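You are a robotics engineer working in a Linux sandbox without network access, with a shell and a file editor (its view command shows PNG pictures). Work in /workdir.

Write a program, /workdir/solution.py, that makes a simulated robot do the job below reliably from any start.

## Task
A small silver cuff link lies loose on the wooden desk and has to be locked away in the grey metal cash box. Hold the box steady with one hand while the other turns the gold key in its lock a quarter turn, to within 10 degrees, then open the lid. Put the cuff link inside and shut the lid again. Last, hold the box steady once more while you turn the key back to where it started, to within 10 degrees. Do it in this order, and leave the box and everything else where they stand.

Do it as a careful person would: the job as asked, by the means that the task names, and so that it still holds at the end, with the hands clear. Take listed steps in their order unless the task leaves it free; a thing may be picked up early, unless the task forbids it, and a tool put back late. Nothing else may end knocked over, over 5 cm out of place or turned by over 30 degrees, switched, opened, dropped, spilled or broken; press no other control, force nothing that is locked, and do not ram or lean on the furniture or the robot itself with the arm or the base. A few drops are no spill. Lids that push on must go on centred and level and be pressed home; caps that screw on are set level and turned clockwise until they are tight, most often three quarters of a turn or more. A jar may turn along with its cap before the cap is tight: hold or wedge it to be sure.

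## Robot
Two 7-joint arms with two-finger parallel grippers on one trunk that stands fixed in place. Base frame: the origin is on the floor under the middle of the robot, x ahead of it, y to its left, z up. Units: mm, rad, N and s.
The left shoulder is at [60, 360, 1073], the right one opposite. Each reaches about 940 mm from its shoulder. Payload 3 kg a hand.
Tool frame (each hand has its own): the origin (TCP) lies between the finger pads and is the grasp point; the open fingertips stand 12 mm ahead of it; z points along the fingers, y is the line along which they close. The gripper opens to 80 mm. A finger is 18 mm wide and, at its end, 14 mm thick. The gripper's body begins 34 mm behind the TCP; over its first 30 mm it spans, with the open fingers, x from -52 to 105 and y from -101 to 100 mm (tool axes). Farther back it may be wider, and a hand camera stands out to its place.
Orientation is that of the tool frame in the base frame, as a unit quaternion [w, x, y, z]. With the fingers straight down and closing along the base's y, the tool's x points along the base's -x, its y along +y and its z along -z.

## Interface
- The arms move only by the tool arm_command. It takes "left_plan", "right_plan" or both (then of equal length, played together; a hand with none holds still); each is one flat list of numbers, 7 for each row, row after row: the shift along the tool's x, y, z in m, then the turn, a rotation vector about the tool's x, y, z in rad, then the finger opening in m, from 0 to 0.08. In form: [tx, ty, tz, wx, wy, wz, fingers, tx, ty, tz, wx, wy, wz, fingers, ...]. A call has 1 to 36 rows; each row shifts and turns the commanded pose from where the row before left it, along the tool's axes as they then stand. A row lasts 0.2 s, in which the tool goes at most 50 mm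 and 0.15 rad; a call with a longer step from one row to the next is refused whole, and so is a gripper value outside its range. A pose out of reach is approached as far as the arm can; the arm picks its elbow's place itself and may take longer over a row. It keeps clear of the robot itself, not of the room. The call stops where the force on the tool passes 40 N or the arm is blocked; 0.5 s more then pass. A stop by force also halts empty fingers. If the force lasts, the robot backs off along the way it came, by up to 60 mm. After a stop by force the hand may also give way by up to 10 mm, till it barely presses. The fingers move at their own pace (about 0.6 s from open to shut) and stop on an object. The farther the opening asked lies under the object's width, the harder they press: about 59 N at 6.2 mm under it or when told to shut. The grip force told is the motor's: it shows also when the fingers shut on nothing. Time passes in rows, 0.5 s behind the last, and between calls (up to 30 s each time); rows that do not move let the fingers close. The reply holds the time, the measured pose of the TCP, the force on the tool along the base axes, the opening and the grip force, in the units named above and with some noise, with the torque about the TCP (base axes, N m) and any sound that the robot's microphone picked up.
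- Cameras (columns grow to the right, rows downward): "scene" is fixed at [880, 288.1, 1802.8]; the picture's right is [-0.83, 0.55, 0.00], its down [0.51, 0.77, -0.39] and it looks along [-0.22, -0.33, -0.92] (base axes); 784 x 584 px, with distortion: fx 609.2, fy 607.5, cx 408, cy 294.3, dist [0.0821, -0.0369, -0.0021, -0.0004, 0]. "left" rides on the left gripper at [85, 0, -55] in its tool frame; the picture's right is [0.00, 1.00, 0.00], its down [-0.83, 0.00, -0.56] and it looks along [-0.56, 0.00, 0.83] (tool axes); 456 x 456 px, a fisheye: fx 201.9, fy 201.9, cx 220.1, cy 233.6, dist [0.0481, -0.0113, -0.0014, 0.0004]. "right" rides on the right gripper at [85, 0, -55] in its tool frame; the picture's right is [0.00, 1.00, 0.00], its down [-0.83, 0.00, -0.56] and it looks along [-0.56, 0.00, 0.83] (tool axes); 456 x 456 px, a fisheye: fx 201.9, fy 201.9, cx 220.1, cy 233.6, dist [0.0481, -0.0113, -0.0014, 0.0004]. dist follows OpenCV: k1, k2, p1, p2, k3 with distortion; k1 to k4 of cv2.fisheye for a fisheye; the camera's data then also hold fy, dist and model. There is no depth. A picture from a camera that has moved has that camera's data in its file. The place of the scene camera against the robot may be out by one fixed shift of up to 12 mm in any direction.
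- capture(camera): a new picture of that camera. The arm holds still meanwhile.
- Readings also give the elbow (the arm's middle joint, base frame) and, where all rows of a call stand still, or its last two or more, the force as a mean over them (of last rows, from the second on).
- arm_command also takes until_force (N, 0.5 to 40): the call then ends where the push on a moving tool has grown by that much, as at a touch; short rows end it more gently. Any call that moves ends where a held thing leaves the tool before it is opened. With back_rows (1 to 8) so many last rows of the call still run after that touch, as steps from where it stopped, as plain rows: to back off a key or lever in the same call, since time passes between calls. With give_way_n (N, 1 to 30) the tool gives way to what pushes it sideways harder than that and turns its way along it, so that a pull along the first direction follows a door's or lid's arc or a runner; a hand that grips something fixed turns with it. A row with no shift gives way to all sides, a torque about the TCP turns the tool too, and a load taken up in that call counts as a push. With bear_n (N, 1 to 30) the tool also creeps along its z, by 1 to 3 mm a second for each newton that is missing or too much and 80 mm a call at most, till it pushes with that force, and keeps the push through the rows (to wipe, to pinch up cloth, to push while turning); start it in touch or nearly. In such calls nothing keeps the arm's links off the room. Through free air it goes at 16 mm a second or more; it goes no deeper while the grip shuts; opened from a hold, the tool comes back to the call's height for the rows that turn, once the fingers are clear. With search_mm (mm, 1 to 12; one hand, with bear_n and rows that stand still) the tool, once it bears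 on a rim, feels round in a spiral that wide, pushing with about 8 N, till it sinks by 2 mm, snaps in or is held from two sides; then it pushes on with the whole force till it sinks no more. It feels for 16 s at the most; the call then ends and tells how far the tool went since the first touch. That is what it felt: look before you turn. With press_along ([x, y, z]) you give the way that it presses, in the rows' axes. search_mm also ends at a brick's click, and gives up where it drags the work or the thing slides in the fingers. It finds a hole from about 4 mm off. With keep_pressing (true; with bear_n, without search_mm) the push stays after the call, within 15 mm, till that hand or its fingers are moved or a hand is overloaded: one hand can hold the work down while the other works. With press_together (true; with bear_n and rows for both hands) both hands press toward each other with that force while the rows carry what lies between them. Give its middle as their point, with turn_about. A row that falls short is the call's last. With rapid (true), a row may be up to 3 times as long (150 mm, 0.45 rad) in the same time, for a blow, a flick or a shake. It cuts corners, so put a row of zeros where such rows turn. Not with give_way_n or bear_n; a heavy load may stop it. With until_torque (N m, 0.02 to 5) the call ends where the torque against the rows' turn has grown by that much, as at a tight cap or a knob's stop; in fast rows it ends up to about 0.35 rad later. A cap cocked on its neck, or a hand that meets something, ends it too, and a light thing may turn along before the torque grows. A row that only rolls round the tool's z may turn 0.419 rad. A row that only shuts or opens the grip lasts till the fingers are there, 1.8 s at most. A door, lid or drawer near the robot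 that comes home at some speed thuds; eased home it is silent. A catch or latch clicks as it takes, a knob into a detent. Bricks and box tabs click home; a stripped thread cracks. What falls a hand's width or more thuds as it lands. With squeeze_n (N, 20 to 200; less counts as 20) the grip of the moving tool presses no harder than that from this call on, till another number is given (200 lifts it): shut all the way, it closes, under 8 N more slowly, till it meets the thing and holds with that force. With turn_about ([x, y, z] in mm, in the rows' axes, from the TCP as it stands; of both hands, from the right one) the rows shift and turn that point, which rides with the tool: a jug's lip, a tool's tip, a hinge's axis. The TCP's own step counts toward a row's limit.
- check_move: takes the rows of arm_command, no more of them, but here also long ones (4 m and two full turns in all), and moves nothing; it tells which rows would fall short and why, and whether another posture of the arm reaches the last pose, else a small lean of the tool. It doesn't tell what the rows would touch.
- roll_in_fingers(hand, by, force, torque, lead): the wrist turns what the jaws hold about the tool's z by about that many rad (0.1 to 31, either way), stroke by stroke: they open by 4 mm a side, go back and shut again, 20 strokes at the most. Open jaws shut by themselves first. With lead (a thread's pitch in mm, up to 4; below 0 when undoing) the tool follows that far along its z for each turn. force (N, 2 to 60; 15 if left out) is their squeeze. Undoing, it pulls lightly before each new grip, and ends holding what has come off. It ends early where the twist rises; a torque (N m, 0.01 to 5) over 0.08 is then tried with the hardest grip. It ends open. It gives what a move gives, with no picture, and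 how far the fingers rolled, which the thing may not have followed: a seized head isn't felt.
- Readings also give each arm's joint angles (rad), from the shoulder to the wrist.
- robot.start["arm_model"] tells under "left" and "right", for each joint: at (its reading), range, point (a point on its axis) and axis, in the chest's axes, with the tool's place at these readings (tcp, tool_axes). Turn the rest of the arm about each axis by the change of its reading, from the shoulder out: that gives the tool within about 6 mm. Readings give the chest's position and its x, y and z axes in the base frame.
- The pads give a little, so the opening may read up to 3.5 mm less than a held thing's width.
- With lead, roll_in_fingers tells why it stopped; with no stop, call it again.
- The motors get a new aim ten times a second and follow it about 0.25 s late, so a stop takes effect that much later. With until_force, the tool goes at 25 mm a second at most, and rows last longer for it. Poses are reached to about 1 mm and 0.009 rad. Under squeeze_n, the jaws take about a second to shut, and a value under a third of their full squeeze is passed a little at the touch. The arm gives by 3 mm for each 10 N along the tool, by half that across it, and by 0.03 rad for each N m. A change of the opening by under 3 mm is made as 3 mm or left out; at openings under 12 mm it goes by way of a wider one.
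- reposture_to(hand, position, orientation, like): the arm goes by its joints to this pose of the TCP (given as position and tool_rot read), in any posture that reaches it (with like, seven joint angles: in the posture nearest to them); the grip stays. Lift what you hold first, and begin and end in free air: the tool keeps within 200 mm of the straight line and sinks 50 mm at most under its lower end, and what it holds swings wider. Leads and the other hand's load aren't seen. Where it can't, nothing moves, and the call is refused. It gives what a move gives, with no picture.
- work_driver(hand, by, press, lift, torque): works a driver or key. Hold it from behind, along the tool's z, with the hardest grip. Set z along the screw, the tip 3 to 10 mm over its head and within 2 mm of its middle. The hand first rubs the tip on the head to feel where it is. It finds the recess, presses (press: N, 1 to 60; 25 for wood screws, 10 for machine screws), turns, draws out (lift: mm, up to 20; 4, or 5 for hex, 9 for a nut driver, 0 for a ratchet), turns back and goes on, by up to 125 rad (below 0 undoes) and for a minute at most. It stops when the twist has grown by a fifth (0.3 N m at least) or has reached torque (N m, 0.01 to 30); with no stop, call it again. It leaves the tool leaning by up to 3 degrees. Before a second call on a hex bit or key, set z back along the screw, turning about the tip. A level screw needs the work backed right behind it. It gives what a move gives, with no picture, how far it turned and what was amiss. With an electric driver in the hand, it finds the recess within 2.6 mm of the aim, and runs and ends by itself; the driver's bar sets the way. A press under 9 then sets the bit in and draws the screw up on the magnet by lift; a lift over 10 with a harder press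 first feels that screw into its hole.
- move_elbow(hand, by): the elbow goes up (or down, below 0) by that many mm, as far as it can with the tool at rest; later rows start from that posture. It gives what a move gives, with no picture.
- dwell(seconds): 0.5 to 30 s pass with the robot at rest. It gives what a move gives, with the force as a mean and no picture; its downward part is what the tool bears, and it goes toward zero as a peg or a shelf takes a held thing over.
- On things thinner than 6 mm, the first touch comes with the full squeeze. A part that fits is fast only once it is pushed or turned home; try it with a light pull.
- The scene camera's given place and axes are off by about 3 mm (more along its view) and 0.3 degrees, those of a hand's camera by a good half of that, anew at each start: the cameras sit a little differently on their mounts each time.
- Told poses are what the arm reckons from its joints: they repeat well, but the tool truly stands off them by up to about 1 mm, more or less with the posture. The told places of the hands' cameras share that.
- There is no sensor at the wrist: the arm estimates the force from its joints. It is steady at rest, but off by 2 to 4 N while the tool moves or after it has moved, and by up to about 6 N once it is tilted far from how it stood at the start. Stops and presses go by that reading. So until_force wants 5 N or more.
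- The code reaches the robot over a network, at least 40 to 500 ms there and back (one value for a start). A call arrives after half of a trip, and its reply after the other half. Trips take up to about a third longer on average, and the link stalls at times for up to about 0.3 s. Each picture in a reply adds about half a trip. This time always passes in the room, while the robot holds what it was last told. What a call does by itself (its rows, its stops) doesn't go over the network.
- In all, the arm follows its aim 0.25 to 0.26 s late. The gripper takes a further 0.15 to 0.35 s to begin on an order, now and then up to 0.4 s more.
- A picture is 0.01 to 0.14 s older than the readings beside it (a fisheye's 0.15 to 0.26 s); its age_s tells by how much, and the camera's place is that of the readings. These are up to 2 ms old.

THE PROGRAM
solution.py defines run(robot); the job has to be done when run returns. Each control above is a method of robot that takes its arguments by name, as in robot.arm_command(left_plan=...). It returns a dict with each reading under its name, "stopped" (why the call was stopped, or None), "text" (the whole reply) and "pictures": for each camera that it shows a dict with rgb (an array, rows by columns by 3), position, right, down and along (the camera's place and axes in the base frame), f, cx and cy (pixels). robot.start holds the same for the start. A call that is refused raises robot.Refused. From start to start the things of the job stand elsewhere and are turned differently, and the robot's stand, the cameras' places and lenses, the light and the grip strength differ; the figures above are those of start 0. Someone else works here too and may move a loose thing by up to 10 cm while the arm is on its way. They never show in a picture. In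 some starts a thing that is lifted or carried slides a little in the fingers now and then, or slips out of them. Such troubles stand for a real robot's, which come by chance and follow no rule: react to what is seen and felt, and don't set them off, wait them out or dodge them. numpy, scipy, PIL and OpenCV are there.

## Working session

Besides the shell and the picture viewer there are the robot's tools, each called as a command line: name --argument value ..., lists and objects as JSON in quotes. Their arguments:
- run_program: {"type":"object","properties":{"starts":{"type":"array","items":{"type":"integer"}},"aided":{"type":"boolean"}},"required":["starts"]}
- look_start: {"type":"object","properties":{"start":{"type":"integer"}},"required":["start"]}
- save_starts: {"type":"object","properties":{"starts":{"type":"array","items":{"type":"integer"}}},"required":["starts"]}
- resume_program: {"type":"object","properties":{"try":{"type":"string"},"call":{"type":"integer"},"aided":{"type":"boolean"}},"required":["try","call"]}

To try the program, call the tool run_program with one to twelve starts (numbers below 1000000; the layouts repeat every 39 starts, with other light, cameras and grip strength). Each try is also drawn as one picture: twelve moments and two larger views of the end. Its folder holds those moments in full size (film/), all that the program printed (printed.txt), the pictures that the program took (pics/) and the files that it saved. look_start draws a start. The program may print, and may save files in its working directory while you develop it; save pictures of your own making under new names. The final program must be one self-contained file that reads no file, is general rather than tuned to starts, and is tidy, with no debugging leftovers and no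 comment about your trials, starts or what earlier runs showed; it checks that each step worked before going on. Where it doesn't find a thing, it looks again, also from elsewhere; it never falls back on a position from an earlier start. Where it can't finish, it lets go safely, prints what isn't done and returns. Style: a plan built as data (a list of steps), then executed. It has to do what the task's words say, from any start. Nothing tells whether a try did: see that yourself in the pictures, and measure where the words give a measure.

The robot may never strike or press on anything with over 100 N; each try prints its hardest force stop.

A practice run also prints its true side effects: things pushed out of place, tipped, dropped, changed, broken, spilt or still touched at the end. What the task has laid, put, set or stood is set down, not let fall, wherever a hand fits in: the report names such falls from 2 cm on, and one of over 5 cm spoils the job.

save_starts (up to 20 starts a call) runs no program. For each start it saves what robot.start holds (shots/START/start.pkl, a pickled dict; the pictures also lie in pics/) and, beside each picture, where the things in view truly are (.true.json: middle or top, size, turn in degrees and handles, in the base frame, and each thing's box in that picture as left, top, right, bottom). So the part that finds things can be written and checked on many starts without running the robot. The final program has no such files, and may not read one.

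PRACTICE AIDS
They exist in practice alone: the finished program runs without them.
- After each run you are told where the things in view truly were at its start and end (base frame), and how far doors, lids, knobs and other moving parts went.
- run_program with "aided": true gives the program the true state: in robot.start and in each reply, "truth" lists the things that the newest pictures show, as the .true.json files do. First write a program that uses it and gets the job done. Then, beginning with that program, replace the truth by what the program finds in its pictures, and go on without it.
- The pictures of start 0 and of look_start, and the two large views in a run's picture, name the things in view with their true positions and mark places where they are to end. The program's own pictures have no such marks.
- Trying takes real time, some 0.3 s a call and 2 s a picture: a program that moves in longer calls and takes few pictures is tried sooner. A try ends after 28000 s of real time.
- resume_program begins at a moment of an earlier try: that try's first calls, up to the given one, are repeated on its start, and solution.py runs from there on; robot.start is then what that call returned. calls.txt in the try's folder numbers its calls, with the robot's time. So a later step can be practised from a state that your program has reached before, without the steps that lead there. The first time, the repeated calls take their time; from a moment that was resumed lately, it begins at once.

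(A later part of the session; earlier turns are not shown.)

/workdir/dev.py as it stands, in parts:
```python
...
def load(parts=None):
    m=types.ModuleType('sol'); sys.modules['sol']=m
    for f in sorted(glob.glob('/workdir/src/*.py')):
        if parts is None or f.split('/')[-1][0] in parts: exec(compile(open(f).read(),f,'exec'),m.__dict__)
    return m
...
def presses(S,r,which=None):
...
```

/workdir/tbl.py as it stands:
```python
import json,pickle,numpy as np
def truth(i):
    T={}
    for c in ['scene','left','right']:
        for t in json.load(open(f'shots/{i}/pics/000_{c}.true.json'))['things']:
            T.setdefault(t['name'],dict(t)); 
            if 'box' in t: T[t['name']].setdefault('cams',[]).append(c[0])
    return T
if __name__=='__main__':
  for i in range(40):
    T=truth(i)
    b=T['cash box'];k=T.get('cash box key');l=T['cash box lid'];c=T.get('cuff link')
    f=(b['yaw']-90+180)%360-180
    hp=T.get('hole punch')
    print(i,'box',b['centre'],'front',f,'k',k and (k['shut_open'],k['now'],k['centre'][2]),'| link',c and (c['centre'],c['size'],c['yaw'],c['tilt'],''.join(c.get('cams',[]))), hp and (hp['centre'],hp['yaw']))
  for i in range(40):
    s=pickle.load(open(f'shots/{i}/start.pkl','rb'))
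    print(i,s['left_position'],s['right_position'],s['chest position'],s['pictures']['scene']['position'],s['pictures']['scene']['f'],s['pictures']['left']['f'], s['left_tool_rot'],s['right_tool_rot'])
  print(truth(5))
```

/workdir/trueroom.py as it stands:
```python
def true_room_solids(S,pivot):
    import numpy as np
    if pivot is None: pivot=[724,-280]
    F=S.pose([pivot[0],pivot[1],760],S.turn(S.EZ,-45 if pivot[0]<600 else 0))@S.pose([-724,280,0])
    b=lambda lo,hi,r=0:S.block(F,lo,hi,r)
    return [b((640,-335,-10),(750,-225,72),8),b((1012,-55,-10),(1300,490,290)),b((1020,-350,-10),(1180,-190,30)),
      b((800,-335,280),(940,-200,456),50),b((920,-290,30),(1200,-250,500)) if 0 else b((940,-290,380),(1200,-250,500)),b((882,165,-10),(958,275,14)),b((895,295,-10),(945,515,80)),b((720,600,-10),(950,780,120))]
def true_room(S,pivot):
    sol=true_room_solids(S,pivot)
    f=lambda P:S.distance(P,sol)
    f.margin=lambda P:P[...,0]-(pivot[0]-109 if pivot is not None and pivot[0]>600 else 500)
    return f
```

```bash
cd /workdir; cat src/i_job.py
```

```text
# ---------------------------------------------------------------- the job

LOCKED, UNLOCKED = 0.0, 90.0
KEY_THERE, KEY_NEAR = 4.5, 6.5      # degrees from its goal; the second does where the key will go no farther
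OUTWARD = {"left": 1, "right": -1}


class Worker:
    """What is known of the desk, and the ways of getting about and looking that all steps use."""

    def __init__(self, robot):
        self.robot, self.hands = robot, Hands(robot)
        self.planner = Planner(self.hands.arms, lambda points: np.full(points.shape[:-1], 1e3))
        self.mounts, self.scene_shift, self.views = {}, np.zeros(3), []
        self.box, self.lid = None, 0.0

    def solids(self, hand, desk=True):
        """What a hand has to keep clear of, besides the room."""
        things = [] if self.box is None else box_solids(self.box, self.lid) + [desk_solid(self.box)] * desk
        return things + self.hands.solids(OTHER[hand])

    def go(self, hand, poses, step=8.0, **options):
        stop = self.hands.move(hand, poses, step, **options)
        if stop:
            raise Trouble(f"the {hand} hand was stopped: {stop}")

    def travel(self, hand, tool, posture=None):
        """Goes through free air to a pose. A posture that it does not get to is not chosen again in this step."""
        arm, shunned = self.hands.arms[hand], self.planner.shunned[hand]
        posture = arm.solve(tool[None])[0][0] if posture is None else posture
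        shunned.append(posture)
        route = self.planner.route(hand, self.hands.joints(hand), posture, self.solids(hand))
        if route is None:
            raise Trouble(f"there is no free way for the {hand} arm")
        stages = [q for a, b in zip(route, route[1:]) for q in np.linspace(a, b, int(np.abs(b - a).max()) + 2)[1:]]
        for q, there in zip(stages, [arm.tool_at(q) for q in stages[:-1]] + [tool]):
            stop = self.hands.reposture(hand, there, q)
            if stop:
                raise Trouble(f"the {hand} arm was stopped on its way: {stop}")
        shunned.pop()

    def retreat(self, hand):
        """Draws a hand back from whatever it is close to, in the direction that leaves most room."""
        tool, posture, solids = self.hands.tool(hand), self.hands.joints(hand), self.solids(hand)
        if self.planner.gaps(hand, posture[None], solids)[0] < 10:
            ways = [EZ, *(turn(EZ, heading) @ EX / 2 + EZ / 2 - tool[:3, 2] for heading in range(0, 360, 90))]
            paths = np.array([between(tool, shifted(tool, 40 * way), 9, 1) for way in [-tool[:3, 2], *unit(ways)]])
            postures, good = self.hands.arms[hand].follow(paths, np.tile(posture, (len(paths), 1)))
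            gaps = self.planner.gaps(hand, postures.reshape(-1, 7), solids).reshape(len(paths), -1)
            self.hands.move(hand, paths[(3 * gaps.min(1) + gaps.mean(1) + 100 * good).argmax()], 6)

    def approach(self, way):
        if abs(self.hands.asked[way.hand] - way.opening) > 1:
            self.hands.grip(way.hand, way.opening)
        self.travel(way.hand, way.path[0], way.postures[0])

    def go_back(self, way):
        """Goes back along a way, from wherever the hand is on it, to where it took hold."""
        nearest = np.linalg.norm((way.path[1:-1] - self.hands.tool(way.hand))[:, :3, 3], axis=1).argmin()
        self.hands.move(way.hand, way.path[nearest + 1:0:-1], 6)

    def park(self, *hands):
        for hand in hands:
            home = pose((400, 330 * OUTWARD[hand], 1150), pointing(-EZ, -EX))
            if np.linalg.norm(self.hands.tool(hand)[:3, 3] - home[:3, 3]) > 10:
                self.travel(hand, home)

    def shot(self, hand):
        self.hands.rest(hand, 1)
        return self.robot.capture(camera=hand)["pictures"][hand]

    def picture(self, hand):
        data = self.shot(hand)
        return Picture(data, self.hands.tool(hand) @ self.mounts[hand], self.hands.width(hand))

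    def scene(self):
        data = self.robot.capture(camera="scene")["pictures"]["scene"]
        return Picture(data, shifted(told_frame(data), self.scene_shift))

    def look(self, hands, target, sides, far, within=50):
        """Pictures of a target from about the given sides and distance, each by the hand that gets there best."""
        pictures = []
        for side in sides:
            ways = [self.planner.look(hand, target, side, far, self.solids(hand), within) for hand in hands]
            if any(ways):
                way = min(filter(None, ways), key=lambda way: way.cost)
                self.park(*(hand for hand in hands if hand != way.hand))
                self.approach(way)
                pictures.append(self.picture(way.hand))
        return pictures


class Job(Worker):
    """The steps. Each checks its own work, and raises Trouble where that fails."""

    def __init__(self, robot):
        super().__init__(robot)
        self.key, self.failed = None, []            # the key's angle if it is known; kinds of strokes that have failed
        self.hold = self.free_force = None          # the way of the hand that steadies the box; its reading in free air
        self.swing, self.holds_lid = None, False    # the way to swing the lid
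        self.link, self.guesses = None, []          # where the link lies if that is known, and where it may lie
        self.place = None                           # the way to set the link down

    # -------- looking round

    def survey(self):
        """Draws both hands back, and takes five pictures with each, to find the box and what is in the way."""
        hands, points, views = self.hands, [], []
        axes = turn(EY, -40) @ pointing(-EZ, -EX)
        right, down, _ = (axes @ LENS_AXES).T
        stands = {hand: pose((430, 235 * OUTWARD[hand], 1190), axes) for hand in HANDS}
        for hand in HANDS:
            hands.grip(hand, WIDE_OPEN)
            self.travel(hand, stands[hand])
        for hand in HANDS:
            shots, tools = [], []
            for by in (right, down, -right, -down, 0 * down):
                self.go(hand, [shifted(stands[hand], 65 * by)], 40)
                shots.append(self.shot(hand))
                tools.append(hands.tool(hand))
            self.mounts[hand] = camera_mount(shots, tools[-1])
            views.append([Picture(data, tool @ self.mounts[hand], WIDE_OPEN) for data, tool in zip(shots, tools)])
            found = stereo_points(views[-1][-1:] + views[-1][:-1])
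            points.append(found[distance(found, hands.solids(OTHER[hand])) > 50])
        middles, scene = [pictures[-1] for pictures in views], self.scene()
        fits = [fit_box(middles, guess, 12) for guess in box_guesses(middles + [scene], 2)]
        self.box = fits[int(fits[1][1] > fits[0][1] + 0.08)][0]
        if self.box[:3, 0] @ self.box[:3, 3] > 0:
            self.box = self.box @ HALF_TURN
        self.scene_shift += (self.box - fit_box([scene], self.box, 14)[0])[:3, 3]
        points = np.vstack(points)
        outline = [block(self.box, (-FRONT - 12, -SIDE, 0), (FRONT + 12, SIDE, BAR_TOP))]
        self.planner.room = Room(points[distance(points, outline) > 22])
        spots = [spot for pictures in views for spot in self.spots(pictures, np.array([750, 100, DESK]), (300, 650), 2.5)]
        self.guesses = [place for _, place in sorted(spots, key=lambda spot: -spot[0])]
        self.views = middles
        self.park(*HANDS)

    def read_key(self, hands):
        """Looks at the box's front, corrects the box's pose, and tells the key's angle, or None if no key shows."""
        sides = [self.box[:3, :3] @ (1, side, 1.1) for side in (-0.6, 0.6)]
        pictures = self.look(hands, carry(self.box, KEY), sides, 165)
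        box, fit = fit_box(pictures, self.box, 9)
        if fit > 0.38:
            self.box = box
        angle, fit, aside = fit_key(pictures, self.box)
        if fit < 0.36:
            return None
        self.box = self.box @ pose(0.7 * aside * EY)
        return float(np.clip(angle, LOCKED, UNLOCKED))

    def find_key(self):
        """Looks for the key on both long sides of the box; if it is on neither, the box is looked for anew."""
        self.release()
        for _ in range(2):
            self.key = self.read_key(HANDS)
            if self.key is not None:
                return
            self.box = self.box @ HALF_TURN
        self.park(*HANDS)
        self.survey()
        raise Trouble("no key was to be seen on the box")

    def spots(self, pictures, centre, half, step):
        def bare(points):
            room = self.planner.room
            return (distance(points, body_solids(self.box)) > 6) & (room(points) > 12) & (room.margin(points) > -60)

        return link_spots(pictures, centre, half, step, bare)

    def scan(self, hands, centre, far):
        """Spots round a centre that look like the link from three sides."""
        pictures = self.look(hands, centre, [EZ + 0.45 * side for side in (EY, -EX, -EY)], far, 24)
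        return self.spots(pictures, centre, 0.7 * far, far / 160) if len(pictures) > 2 else []

    def find_link(self, hands=HANDS):
        """Looks closely at the likely spots; if the link is at none, looks over the desk from elsewhere for more."""
        areas = self.guesses[:1] + [np.array([720, y, DESK]) for y in (350, 0, -300)]
        for area in [None, *areas]:
            guesses = self.guesses if area is None else [place for _, place in self.scan(hands, area, 380)]
            found = []
            for guess in guesses[:3]:
                if not found or max(found, key=lambda spot: spot[0])[0] < 0.25:
                    found += self.scan(hands, guess, 190)
            if any(likeness > 0.1 for likeness, _ in found):
                self.link = max(found, key=lambda spot: spot[0])[1]
                return
        raise Trouble("the cuff link is not to be seen")

    # -------- the key

    def steady(self, way):
        """Sets a hand's open fingertips on the lid."""
        hands, hand = self.hands, way.hand
        self.approach(way)
        self.go(hand, [shifted(way.path[1], 8 * EZ)], 10)
        self.hold, self.free_force = way, hands.force(hand)
        hands.nudge(hand, -16 * EZ, 2, until_force=6)
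        hands.bear(hand, -15 * EZ, self.free_force, 4)
        if not -10 < (hands.tool(hand) - way.path[1])[2, 3] < 4:
            raise Trouble("the shut lid is not where the hand feels for it")

    def release(self):
        if self.hold:
            way, self.hold = self.hold, None
            self.hands.bear(way.hand, -4 * EZ, self.free_force)
            self.hands.nudge(way.hand, 15 * EZ, 5)
            self.hands.move(way.hand, [way.path[0]])

    def pinch(self, way):
        hands, hand = self.hands, way.hand
        first, last, lean, flip = way.detail.rolls
        hands.bear(self.hold.hand, -18 * EZ, self.free_force)
        self.go(hand, [way.path[1] @ pose(-6 * EZ)], 6)
        self.go(hand, [way.path[1]], 3)
        hands.grip(hand, 0)
        hands.rest(hand)
        if first != last:
            rolls = np.linspace(first, last, abs(last - first) // 5 + 1)[1:]
            hands.move(hand, [self.box @ pinch_tool(roll, lean, flip) for roll in rolls], 5)
        hands.grip(hand, way.opening)
        self.go(hand, [way.path[3]], 6)

    def press(self, way, sense):
        """Presses harder and harder, dragging the rim along a little, till the finger has gone the whole way."""
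        hands, hand = self.hands, way.hand
        push, aim = self.box[:3, :3] @ way.detail.push, self.box[:3, :3] @ turn(EX, 15 * sense) @ way.detail.push
        hands.bear(self.hold.hand, -30 * EZ - 9 * aim * [1, 1, 0], self.free_force)
        self.go(hand, [way.path[1] @ pose(-6 * EZ)], 6)
        self.go(hand, [way.path[1], shifted(way.path[1], 2 * push)], 3)
        zero = hands.force(hand)
        most = 37.5 + min(zero @ aim, 0)
        for _ in range(20):
            force = zero - hands.force(hand)
            if force @ aim > most - 3 or (hands.tool(hand) - way.path[2])[:3, 3] @ push > 4:
                break
            missing = aim * min(max(force @ aim, 0) + 7, most) - force
            if hands.nudge(hand, 0.38 * missing / max(1, np.linalg.norm(missing) / 9), 2.5):
                break
        hands.bear(hand, 0 * EZ, zero, 6)
        hands.nudge(hand, -3 * push, 3)
        hands.bear(self.hold.hand, -18 * EZ, self.free_force, 3)
        self.go(hand, [way.path[3]], 6)

    def turn_key(self, goal):
        """Stroke after stroke, with the other hand on the lid, till the key is seen to stand at the goal."""
        for _ in range(14):
            if self.key is None:
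                self.find_key()
            before, sense, way = self.key, np.sign(goal - self.key), None
            if abs(goal - before) > (KEY_NEAR if self.failed else KEY_THERE):
                way, hold = self.planner.key(self.box, before, goal, self.hold, self.failed)
            if way is None:
                if abs(goal - before) > KEY_NEAR:
                    raise Trouble("no arm reaches the key")
                self.failed = []
                self.release()
                return self.park(*HANDS)
            self.key, self.failed = None, self.failed + way.detail.kinds
            if not self.hold or (self.hold.hand, self.hold.detail) != (hold.hand, hold.detail):
                self.release()
                self.park(way.hand)
                self.steady(hold)
            self.approach(way)
            if way.detail.push is None:
                self.pinch(way)
            else:
                self.press(way, sense)
            self.key = self.read_key([way.hand])
            if self.key is not None and sense * (self.key - before) >= 6:
                del self.failed[-len(way.detail.kinds):]
        raise Trouble("the key does not turn far enough")

    # -------- the lid

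    def read_lid(self, hand):
        side = self.box[:3, 0] * 0.3 - unit(self.box[:3, 3] * [1, 1, 0]) + EZ
        pictures = self.look([hand], carry(self.box, (-30, 0, 100)), [side], 330) + [self.scene()]
        angle, self.box = fit_lid(pictures, self.box)
        return angle

    def take_lid(self, way):
        """Comes in along the first leg of a swing's path, and takes hold of the lid."""
        self.approach(way)
        self.go(way.hand, [shifted(way.path[1], 10 * unit((way.path[0] - way.path[1])[:3, 3]))], 6)
        self.go(way.hand, [way.path[1]], 3)
        if way.detail.width:
            self.hands.grip(way.hand, 0, way.detail.squeeze)
            self.hands.rest(way.hand)
            if abs(self.hands.width(way.hand) - way.detail.width) > 4.5:
                raise Trouble("the fingers missed the lid")
        self.holds_lid = True

    def lower_lid(self):
        way = self.swing
        self.go_back(way)
        self.hands.grip(way.hand, way.opening)
        self.lid, self.holds_lid = 0.0, False
        self.go(way.hand, [way.path[0]], 6)

    def open_lid(self):
        """Lays the lid back on its stop, or holds it up where no arm can do that."""
        if self.lid or self.holds_lid:
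            self.shut_lid()
        if self.link is None:
            self.find_link()
        way, angle, self.place, _ = self.planner.lid_and_link(self.box, [self.link])
        if way is None:
            way, angle = self.make_room()
        self.swing = way
        self.park(OTHER[way.hand])
        self.take_lid(way)
        self.go(way.hand, way.path[2:-1])
        self.lid = angle
        if angle == LID_STOP:
            self.hands.grip(way.hand, way.opening)
            self.holds_lid = False
            self.go(way.hand, [way.path[-1]], 4)
            self.park(OTHER[self.place.hand])
        if self.read_lid(self.place.hand) < angle - 20:
            self.lid = 0.0
            raise Trouble("the lid did not come up")

    def shut_lid(self):
        """Goes back along the way that opened the lid."""
        way = self.swing
        self.park(OTHER[way.hand])
        if self.lid == LID_STOP and not self.holds_lid:
            self.take_lid(way._replace(path=way.path[::-1], postures=way.postures[::-1]))
        if self.holds_lid:
            self.lower_lid()
        angle = self.read_lid(way.hand)
        if angle > 6:
            self.lid = LID_STOP if angle > LID_LEANS else angle
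            raise Trouble("the lid is not shut")

    # -------- the cuff link

    def haul(self, way):
        """Takes the link by its top, carries it along a way and sets it down."""
        hands, hand = self.hands, way.hand
        spot, self.link, self.guesses = self.link, None, [self.link]
        self.approach(way)
        self.go(hand, [way.path[1] @ pose(-25 * EZ)], 10)
        there = self.spots([self.picture(hand)], spot, 10, 1.0)
        if not there or there[0][0] < 0.08:
            raise Trouble("the cuff link has gone from its place")
        self.go(hand, [way.path[1]], 5)
        hands.grip(hand, 0)
        hands.rest(hand)
        if not 1 < hands.width(hand) < 30:
            raise Trouble("the fingers missed the cuff link")
        stop = hands.move(hand, [*way.path[2:-1], shifted(way.path[-1], 12 * EZ)], 12)
        self.guesses = [hands.tool(hand)[:3, 3] * [1, 1, 0] + DESK * EZ]
        hands.rest(hand, 4 if stop else 1)
        if hands.width(hand) < 1:
            raise Trouble("the cuff link has slipped from the fingers")
        if stop:
            self.planner.shunned[hand].append(way.postures[0])
            self.guesses = [spot]
            self.go_back(way)
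            raise Trouble(f"the hand with the cuff link was stopped: {stop}")
        hands.move(hand, [shifted(way.path[-1], -EZ)], 3, until_force=7)
        hands.grip(hand, LINK_FREE)
        self.go(hand, [way.path[-2]])

    def make_room(self):
        """Moves the link to where it can be reached with the lid open; tells the lid's way and angle for that."""
        def free(points):
            gap = np.minimum(distance(points, box_solids(self.box, LID_STOP)), self.planner.room(points))
            return (gap > 70) & (self.planner.room.margin(points) > 35)

        swing, angle, self.place, spot = self.planner.lid_and_link(self.box, bare_spots(self.views, self.link, free)[:8])
        for hand in HANDS if swing else ():
            self.park(OTHER[hand])
            solids = self.solids(hand, desk=False)
            place = self.planner.desk_place(hand, spot, solids)
            way = place and self.planner.carry_link(place, self.link, self.box, solids)
            if way:
                self.haul(way)
                self.find_link([hand])
                return swing, angle
        raise Trouble("the arms do not reach the lid, the cuff link and the inside of the box in turn")

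    def put_link(self):
        if self.link is None:
            self.find_link([self.place.hand])
        way = self.planner.carry_link(self.place, self.link, self.box, self.solids(self.place.hand, desk=False))
        if way is None:
            self.open_lid()
            raise Trouble("the open lid was in the way")
        self.haul(way)

    # -------- the end

    def back_off(self):
        """Lets go of all but a raised lid, and draws the hands back from whatever they are at."""
        self.release()
        for hand in HANDS:
            if not (self.holds_lid and self.swing.hand == hand):
                if self.hands.asked[hand] < LINK_FREE:
                    self.hands.grip(hand, np.clip(self.hands.width(hand) + 14, LINK_FREE, WIDE_OPEN))
                self.retreat(hand)

    def clear_hands(self):
        if self.holds_lid:
            self.park(OTHER[self.swing.hand])
            self.lower_lid()
        self.park(*HANDS)


Step = collections.namedtuple("Step", "what action arguments tries")

CLEAR_HANDS = Step("clear the hands", Job.clear_hands, (), 2)
PLAN = [
    Step("find the cash box", Job.survey, (), 2),
    Step("find the cuff link", Job.find_link, (), 2),
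    Step("find the key", Job.find_key, (), 2),
    Step("turn the key a quarter turn", Job.turn_key, (UNLOCKED,), 4),
    Step("open the lid", Job.open_lid, (), 3),
    Step("put the cuff link in the box", Job.put_link, (), 6),
    Step("shut the lid", Job.shut_lid, (), 3),
    Step("find the key again", Job.find_key, (), 2),
    Step("turn the key back", Job.turn_key, (LOCKED,), 4),
    CLEAR_HANDS,
]


def attempt(job, step):
    job.planner.shunned.clear()
    for tries in range(step.tries):
        try:
            if tries:
                job.back_off()
            step.action(job, *step.arguments)
            return True
        except (Trouble, job.robot.Refused) as trouble:
            print(f"Trying to {step.what}: {trouble}")
    return False


def run(robot):
    job = Job(robot)
    for done, step in enumerate(PLAN):
        if not attempt(job, step):
            attempt(job, Step("let go", Job.back_off, (), 1))
            attempt(job, CLEAR_HANDS)
            print("Not done:", "; ".join(step.what for step in PLAN[done:]))
            return
    print("The cuff link is locked away.")
```

```bash
cd /workdir; cat dev.py log.py build.py t_key.py
```

```text
import glob,pickle,numpy as np,types,sys,time
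def load(parts=None):
    m=types.ModuleType('sol'); sys.modules['sol']=m
    for f in sorted(glob.glob('/workdir/src/*.py')):
        if parts is None or f.split('/')[-1][0] in parts: exec(compile(open(f).read(),f,'exec'),m.__dict__)
    return m
from tbl import truth
def start(i): return pickle.load(open(f'/workdir/shots/{i}/start.pkl','rb'))
def true_box(S,i):
    b=truth(i)['cash box']; return S.pose([*b['centre'][:2],760],S.turn(S.EZ,b['yaw']-90))
from trueroom import *
def planner(S,i):
    st=start(i); return S.Planner({h:S.Arm(st,h) for h in S.HANDS},true_room(S,truth(i).get('hole punch lever',{}).get('pivot')))
def front(i): return round((truth(i)['cash box']['yaw']+90)%360-180)
def shot_tool(S,shot,h):
    c,A,half,r=shot[2][13+16*(h=='right')]; return S.pose(c+11*A[:,2],A)
def calibrated(S,d):
    m={h:S.camera_mount([s[0] for s in d[h]],shot_tool(S,d[h][-1],h)) for h in S.HANDS}
    return (lambda shot,h:S.Picture(shot[0],shot_tool(S,shot,h)@m[h],shot[1])),m
def told(S,p,w=None): return S.Picture(p,S.told_frame(p),w if p['model']=='fisheye' else None)
def unpk(S,d):
    P=S.Picture.__new__(S.Picture); P.__dict__.update(d); P.rgb=np.float32(P.rgb); return P
def log(r): return pickle.load(open(f'/workdir/runs/{r}/log.pkl','rb'))
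def job_planner(S,r):
    L=log(r); i=int(r.split('start')[1])%39; st=start(i)
    if 'arms' in L: st=L['arms']
    return S.Planner({h:S.Arm(st,h) for h in S.HANDS},S.Room(L['points'].astype(float))),L
def moves(r,lo=0,hi=9999,least=1.5):
    "calls in which the true box moved or a stop came"
    last=None
    for n,e in enumerate(log(r)['trace'],1):
        T={t['name']:t for t in e.get('truth',[])}; b=T.get('cash box')
        if b is None or 'left_position' not in e: continue
        p=np.array([*b['centre'][:2],2*b['yaw']]); d=0*p if last is None else p-last; last=p
        if lo<=n<=hi and (np.abs(d).max()>=least or e.get('stopped') and 'limit' in e['stopped']):
            print(n,e['hand'][0],'<'.join(e['who'][:3]),'d',(d/[1,1,2]).astype(int).tolist(),'lid',T.get('cash box lid',{}).get('now'),'F',*[np.round(e[h+'_contact_force']).astype(int).tolist() for h in('left','right')],(e.get('stopped') or '')[:30])
def sweep(S,r,t0=0,t1=9999,below=25):
    P,L=job_planner(S,r); last={}
    for n,e in enumerate(L['trace'],1):
        if 'left_position' not in e: continue
        h=e['hand']; q=np.array(e[h+'_joint angles'])
        if h in last and t0<=e['t']<=t1 and np.abs(q-last[h]).max()>.02:
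            Q=np.linspace(last[h],q,25); arm=P.arms[h]; g=P.gaps(h,Q,[]); c=P.room(arm.centres(Q))-arm.RADII; k=np.unravel_index(c.argmin(),c.shape)
            off=0 if e['like'] is None else np.abs(q-e['like']).max()
            if g.min()<below or off>.25: print(n,round(e['t']),h[0],e['who'][1:4:2],f'gap {g.min():.0f} ball{k[1]} {c.min():.0f} at',arm.centres(Q)[k].round(),f'off {off:.2f}',q.round(1),np.round(e[h+'_contact_force']))
        for h in S.HANDS: last[h]=np.array(e[h+'_joint angles'])

def planner(S,i):
    st=start(i); T=truth(i); pv=T.get('hole punch lever',{}).get('pivot') or [724,-280]
    p=log('031_start25')['points'] if i==25 else log('031_start4')['points']+[pv[0]-724,pv[1]+280,0]
    return S.Planner({h:S.Arm(st,h) for h in S.HANDS},S.Room(p.astype(float)))
def presses(S,r,which=None):
    "per press: forces on the box (box frame) and the box's slip"
    T=[e for e in log(r)['trace'] if 'left_position' in e]; groups=[]; box=None; key=None
    for n,e in enumerate(T):
        tt={t['name']:t for t in e.get('truth',[])}
        if 'cash box' in tt: b=tt['cash box']; box=S.pose([*b['centre'][:2],760],S.turn(S.EZ,b['yaw']-90))
        key=tt.get('cash box key',{}).get('now',key); e['B']=box; e['key']=key
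        if 'press' in e['who'] or 'pinch' in e['who']:
            if not groups or groups[-1][-1]!=n-1: groups.append([])
            groups[-1].append(n)
    for k,g in enumerate(groups):
        E=[T[n] for n in g]; hs=[e['hand'] for e in E]; kh=hs[-1]; hh=S.OTHER[kh]; B0=T[g[0]-1]['B']; R=B0[:3,:3]
        z=next(np.array(e[kh+'_contact_force']) for e in E if e['hand']==kh)
        F=lambda e,h,z:((z-np.array(e[h+'_contact_force']))@R).round().astype(int).tolist()
        D=lambda e:(lambda m:'%.0f,%.0f,%.1f'%(m[0,3],m[1,3],np.degrees(m[1,0])))(S.inverse(B0)@e['B'])
        if which is None:
            e=max(E,key=lambda e:np.linalg.norm(z-np.array(e[kh+'_contact_force'])))
            print(k,'P' if 'pinch' in E[0]['who'] else 'p',F(e,kh,z),'hold',F(e,hh,0),'at',S.carry(S.inverse(B0),e[hh+'_position'])[:2].round(),'slip',D(E[-1]),f"key {E[0]['key']:.0f}>{E[-1]['key']:.0f}")
        elif k in which:
            for e in E: print('  ',e['hand'][0],F(e,kh,z),F(e,hh,0),D(e),e['key'],(e.get('stopped') or '')[:20])
import pickle,time
def T(now): return {t['name']:t for t in now.get('truth',[])}
LOG={'pics':[],'keys':[],'lids':[],'links':[],'inside':[]}; TR={}; J=[]
def tr(job):
    TR.update(T(job.hands.now)); return TR
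def tbox(job):
    b=tr(job).get('cash box'); return None if b is None else pose([*b['centre'][:2],760],turn(EZ,b['yaw']-90))
def berr(job):
    t=tbox(job)
    if t is None: return ''
    m=inverse(t)@job.box; e=(m[0,3],m[1,3],np.degrees(np.arctan2(m[1,0],m[0,0])))
    return "(%.0f,%.0f,%.0f)"%e if np.abs(e).max()>2.5 else ''
def tv(job,n): return tr(job).get(n,{}).get('now')
def pk(P): return dict(P.__dict__,rgb=np.uint8(P.rgb))
def say(*a): print(*a,end='|')
def wrap(cls,name,after=None,before=None):
    f=getattr(cls,name)
    def g(s,*a,**k):
        if before: before(s,*a)
        r=f(s,*a,**k)
        if after: after(s,r,*a)
        return r
    setattr(cls,name,g)
def fwrap(name,after):
    f=globals()[name]
    def g(*a):
        r=f(*a); after(r,*a); return r
    globals()[name]=g
def sname(k):
    d=k.detail
    if d.push is None: return f'{k.hand[0]}P{d.rolls[0]}>{d.rolls[1]}={d.end:.0f}'
    return f'{k.hand[0]}{d.kinds[0][0][0].upper()}{np.degrees(np.arctan2(d.push[1],d.push[2]))%360:.0f}={d.end:.0f}'
LAST={}
for n in ('fit_key','fit_box','fit_lid'): fwrap(n,lambda r,*a,n=n:LAST.update({n:(r,a)}))
def a_key(s,r,*a):
    s.hands.rest('left',1); (_,scores,_),(pics,box)=LAST['fit_key']; k=tv(s,'cash box key')
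    LOG['keys'].append(dict(pics=[pk(p) for p in pics],box=box,tbox=tbox(s),key=k,fit=LAST['fit_box'][0][1],score=scores.max()))
    say(f"k{r if r is None else round(r)}/{k if k is None else round(k)}"+(f" s{scores.max():.2f}" if r is None or scores.max()<.43 else '')+(berr(s) if r is not None else ''))
def a_lid(s,r,*a):
    s.hands.rest('left',1); LOG['lids'].append(dict(pics=[pk(p) for p in LAST['fit_lid'][1][0]],box=s.box,lid=tv(s,'cash box lid'))); say(f"lid{r:.0f}/{tv(s,'cash box lid')}"+berr(s))
def lerr(s,p):
    c=tr(s).get('cuff link',{}).get('centre'); return '%.0f,%.0f'%tuple(p[:2]-(c[:2] if c else 0))
def a_spots(s,r,pics,centre,half,step):
    s.hands.rest('left',1); LOG['links'].append(dict(pics=[pk(p) for p in pics],box=s.box,centre=centre,half=half,step=step,true=tr(s).get('cuff link')))
    say(f'L{len(pics)}',*[f'{100*x[0]:.0f}@{lerr(s,x[1])}' for x in r[:1]],*[f'{100*x[0]:.0f}' for x in r[1:2]])
wrap(Job,'read_key',a_key); wrap(Job,'read_lid',a_lid); wrap(Job,'spots',a_spots)
wrap(Job,'pinch',before=lambda s,w:say(sname(w))); wrap(Job,'press',before=lambda s,w,_:say(sname(w)))
wrap(Job,'steady',before=lambda s,w:say('h'))
wrap(Job,'haul',lambda s,r,*a:LOG['inside'].append(dict(pic=pk(s.picture(s.place.hand)),box=s.box,true=(s.hands.rest('left',1),tr(s).get('cuff link'))[1])))
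wrap(Hands,'grip',lambda s,r,h,o,*a:o==0 and say(f'w{r:.0f}'))
_room=Room.__init__
def _ri(s,p): LOG['points']=np.float32(p); _room(s,p)
Room.__init__=_ri
wrap(Planner,'lid_and_link',lambda s,r,*a:r[0] and say(f"{r[0].hand[0]}{ {8:'H',70:'T',None:'K'}[r[0].detail.width]}{r[1]:.0f} {r[2].hand[0]}"))
wrap(Job,'haul',before=lambda s,r:say(f"top{r.path[:,2,3].max()-760:.0f}"))
_att=attempt
def attempt(job,step):
    try: return _att(job,step) if step.what not in SKIP else True
    finally:
        LOG['job']={k:v for k,v in job.__dict__.items() if k in ('box','mounts','scene_shift','key','lid','link')}; LOG['truth']=dict(TR)
        say(f"[{job.hands.now['t']:.0f}s]") if step.what in ('turn the key a quarter turn','shut the lid','clear the hands') else 0; pickle.dump(LOG,open('log.pkl','wb'))
SKIP=[]
LOG['trace']=[]; LOG['routes']=[]
class Spy:
    def __init__(s,r): s.r=r
    def __getattr__(s,n):
        f=getattr(s.r,n)
        if n not in('arm_command','reposture_to','capture'): return f
        def g(**k):
            import sys
            o=f(**k); who=[]; fr=sys._getframe(1)
            while fr:
                if fr.f_code.co_name not in('g','send','<genexpr>','<listcomp>'): who.append(fr.f_code.co_name)
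                fr=fr.f_back
            LOG['trace'].append(dict(call=n,who=who[:4],hand=k.get('hand') or k.get('camera') or ('left' if 'left_plan' in k else 'right'),like=k.get('like'),**{a:b for a,b in o.items() if a not in('pictures','text')}))
            return o
        return g
_ji=Job.__init__
def _jinit(s,robot): _ji(s,Spy(robot)); LOG['arms']={k:v for k,v in robot.start.items() if k!='pictures'}
Job.__init__=_jinit
wrap(Planner,'route',lambda s,r,*a:r is None and LOG['routes'].append(a))
LOG['arms']=None
import glob,sys
parts=sys.argv[2] if len(sys.argv)>2 else None
s=''.join(open(f).read() for f in sorted(glob.glob('/workdir/src/*.py')) if parts is None or f.split('/')[-1][0] in parts)
if len(sys.argv)>1 and sys.argv[1]!='-':
    for f in sys.argv[1].split(','): s+='\n\n'+open(f).read()
open('/workdir/solution.py','w').write(s); print(len(s.split('\n')),'lines')
from dev import *
S=load()
for i in map(int,sys.argv[1:]):
    P=planner(S,i); B=true_box(S,i); t=time.time(); out=f'{i:2} x{B[0,3]:.0f} f{front(i):4}'
    for a,g in ((0,90),(90,0)):
        s=np.sign(g-a); h=None; out+=' ||'
        for n in range(9):
            k,h=P.key(B,a,g,h)
            if k is None: out+=' NONE'; break
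            d=k.detail; H=S.inverse(B)@h.path[-1]
            if d.push is None: out+=f' {k.hand[0]}P{d.rolls[0]}>{d.rolls[1]}l{d.rolls[2]}{"io"[d.rolls[3]>0]}'
            else:
                n=d.path[1][:3,:3].T@d.push; mid=d.path[1][:3,:3].T@(S.KEY-d.path[1][:3,3])
                out+=f' {k.hand[0]}{d.kinds[0][0][0].upper()}{np.degrees(np.arctan2(d.push[1],d.push[2]))%360:.0f}t{-np.degrees(np.arcsin(d.push[0])):.0f}'
            out+=f'={d.end:.0f}'; a=d.end
            if s*(a-g)>=-3: break
    print(out,f'{time.time()-t:.0f}s',flush=True)
```

```bash
cd /workdir; ls runs | tail -20; python3 -c "
from dev import *
S=load()
for r in ('032_start3','032_start16','032_start33','032_start37','031_start4','031_start13'):
    print(r); presses(S,r)
"; cat runs/032_start3/printed.txt; echo; cat runs/032_start16/printed.txt
```

```text
028_start2
028_start25
028_start32
028_start4
028_start6
028_start7
029_start4
029_start6
030_start4
031_start13
031_start25
031_start32
031_start4
031_start8
032_start16
032_start19
032_start2
032_start3
032_start33
032_start37
032_start3
0 p [-3, 23, -9] hold [-1, -13, -31] at [ -2. -38.] slip -6,4,4.0 key 0>2
1 p [-1, 19, -5] hold [1, -8, -32] at [ -0. -41.] slip -3,6,3.0 key 2>7
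2 p [-2, 18, -3] hold [-2, -10, -30] at [ -1. -47.] slip -5,4,3.0 key 7>8
3 p [-1, 18, -7] hold [-2, -12, -31] at [ -2. -47.] slip -6,4,3.0 key 8>8
4 p [-5, 18, -7] hold [-2, -12, -29] at [ -0. -50.] slip -5,3,3.0 key 8>8
5 p [-2, 19, -8] hold [-5, -13, -28] at [  0. -52.] slip -7,5,4.0 key 8>9
6 p [0, 21, -9] hold [-5, -12, -29] at [  2. -55.] slip -6,4,3.0 key 9>9
7 p [-1, 18, -8] hold [-4, -13, -30] at [  3. -56.] slip -6,4,3.0 key 9>10
8 p [1, 0, 10] hold [-2, -2, -23] at [  2. -90.] slip 0,0,0.0 key 10>10
9 p [0, 22, -8] hold [-2, -11, -29] at [-1.  2.] slip -1,4,3.0 key 10>12
10 p [1, 18, -6] hold [-2, -12, -31] at [-2. -1.] slip -2,2,1.0 key 12>13
11 p [1, 21, -4] hold [-5, -11, -31] at [-0. -3.] slip -2,2,2.0 key 13>16
032_start16
0 p [1, 29, -15] hold [4, -11, -29] at [ -3. -60.] slip -3,3,2.0 key 0>43
1 p [0, 18, -28] hold [1, -7, -30] at [ -2. -63.] slip -1,0,0.0 key 43>71
2 p [1, 2, -34] hold [0, -2, -30] at [ -1. -64.] slip 0,0,0.0 key 71>89
3 p [-2, 11, -32] hold [-2, -2, -32] at [ 25. -40.] slip -0,-1,0.0 key 89>86
4 p [-1, 13, -30] hold [-6, -3, -31] at [ 25. -39.] slip -1,0,0.0 key 86>85
5 p [0, 8, -32] hold [-2, -2, -32] at [ 26. -40.] slip 0,0,0.0 key 85>85
6 p [-4, -10, 25] hold [8, 9, -34] at [  0. -26.] slip 6,-4,-3.0 key 85>73
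7 p [-2, -9, 26] hold [6, 9, -34] at [  0. -25.] slip 5,-4,-3.0 key 73>60
8 p [-8, -12, 24] hold [10, 8, -34] at [  1. -64.] slip 6,-5,-3.0 key 60>42
032_start33
0 P [-1, -1, 0] hold [1, 1, -16] at [23. 39.] slip 0,0,-0.0 key 0>30
1 p [-5, 28, -21] hold [1, -6, -30] at [23. 39.] slip 0,0,-0.0 key 30>57
2 p [-6, 2, -33] hold [0, 3, -27] at [-29.  19.] slip 0,0,-0.0 key 57>90
3 p [2, 16, -31] hold [-1, 1, -19] at [23. 38.] slip 0,0,-0.0 key 90>76
4 P [0, -3, 1] hold [0, 1, -16] at [-29.  57.] slip 0,-1,-0.0 key 76>25
5 p [-1, -21, 5] hold [1, 11, -30] at [23. 37.] slip -2,-1,-2.0 key 25>0
032_start37
0 p [1, 26, -6] hold [0, -8, -31] at [ 22. -41.] slip -2,2,1.0 key 0>29
1 p [-4, 27, -20] hold [1, -10, -29] at [-28. -19.] slip -1,1,1.0 key 29>62
2 P [1, 6, 1] hold [0, -2, -16] at [ 25. -39.] slip 0,0,0.0 key 62>71
3 P [2, 2, 4] hold [1, -1, -16] at [ 25. -39.] slip 0,0,0.0 key 71>81
4 P [4, 7, -1] hold [0, -4, -15] at [ 25. -39.] slip -1,1,1.0 key 81>90
5 p [-5, 14, -32] hold [1, -7, -27] at [-28. -18.] slip 0,0,0.0 key 90>63
6 P [2, 2, 0] hold [2, -1, -18] at [ 22. -39.] slip 0,1,0.0 key 63>48
7 P [5, 1, 2] hold [2, 0, -18] at [ 22. -39.] slip 0,0,0.0 key 48>0
031_start4
0 P [5, -2, 2] hold [-2, 0, -19] at [25. 40.] slip 1,-0,-0.0 key 0>28
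1 p [-6, 25, -22] hold [1, -7, -30] at [25. 40.] slip 0,0,-0.0 key 28>51
2 p [-5, 12, -30] hold [4, -6, -26] at [ -2. -62.] slip -1,-1,1.0 key 51>76
3 p [-6, -1, -32] hold [3, -2, -28] at [ -3. -61.] slip -1,0,-1.0 key 76>90
4 P [0, -4, -10] hold [3, -3, -17] at [23. -1.] slip 0,0,-0.0 key 90>0
031_start13
0 P [-3, 1, 1] hold [-3, 2, -20] at [ -1. -60.] slip 0,0,0.0 key 0>29
1 p [-6, 21, -27] hold [-1, -9, -30] at [ -1. -60.] slip 0,0,0.0 key 29>60
2 p [-1, 10, -33] hold [-1, -7, -30] at [ -0. -60.] slip 0,0,0.0 key 60>88
3 P [-2, 4, -14] hold [1, 1, -20] at [  0. -59.] slip 0,0,1.0 key 88>0
L5 48@-5,1 14|L5 46@-3,-3 13|L3 28@1,-1|kNone/0 s0.26|k0/0|h|rE120=20|k3/2|rE118=18|k6/7|rE121=21|k7/8|rE122=22|k6/8|rE121=21|k6/8|rE121=21|k8/9|rE123=23|k8/9|rE122=22|k5/10|rE120=21|k8/10|h|rE123=24|k13/12|rE121=22|k14/13|rE119=19|k13/16|Trying to turn the key a quarter turn: no arm reaches the key
Trying to turn the key a quarter turn: no arm reaches the key
Trying to turn the key a quarter turn: no arm reaches the key
Trying to turn the key a quarter turn: no arm reaches the key
[847s]|[865s]|Not done: turn the key a quarter turn; open the lid; put the cuff link in the box; shut the lid; find the key again; turn the key back; clear the hands

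L5 38@-3,-2 9|L5 30@-7,-10 12|L3 40@-1,-0 3|kNone/0 s0.25|k0/0|h|lB135=36|k35/43|lB160=61|k68/71|lE188=88|k87/89|[365s]|lH105 l|w8|lid105/105.0(4,-2,-1)|top94|L1|Trying to put the cuff link in the box: the cuff link has gone from its place
L3 49@-1,1 4|top94|L1 55@-1,-0|w18|w8|lid0/-0.0(-2,-3,-1)|[519s]|k83/89|h|lB148=68|k87/86|lB147=66|k86/85|lB152=71|k86/85|h|lP323=62|k73/73(-1,-3,0)|lP319=58|k59/60|h|lP308=48|k41/42|Trying to turn the key back: no arm reaches the key
Trying to turn the key back: no arm reaches the key
Trying to turn the key back: no arm reaches the key
Trying to turn the key back: no arm reaches the key
[1033s]|Not done: turn the key back; clear the hands
```

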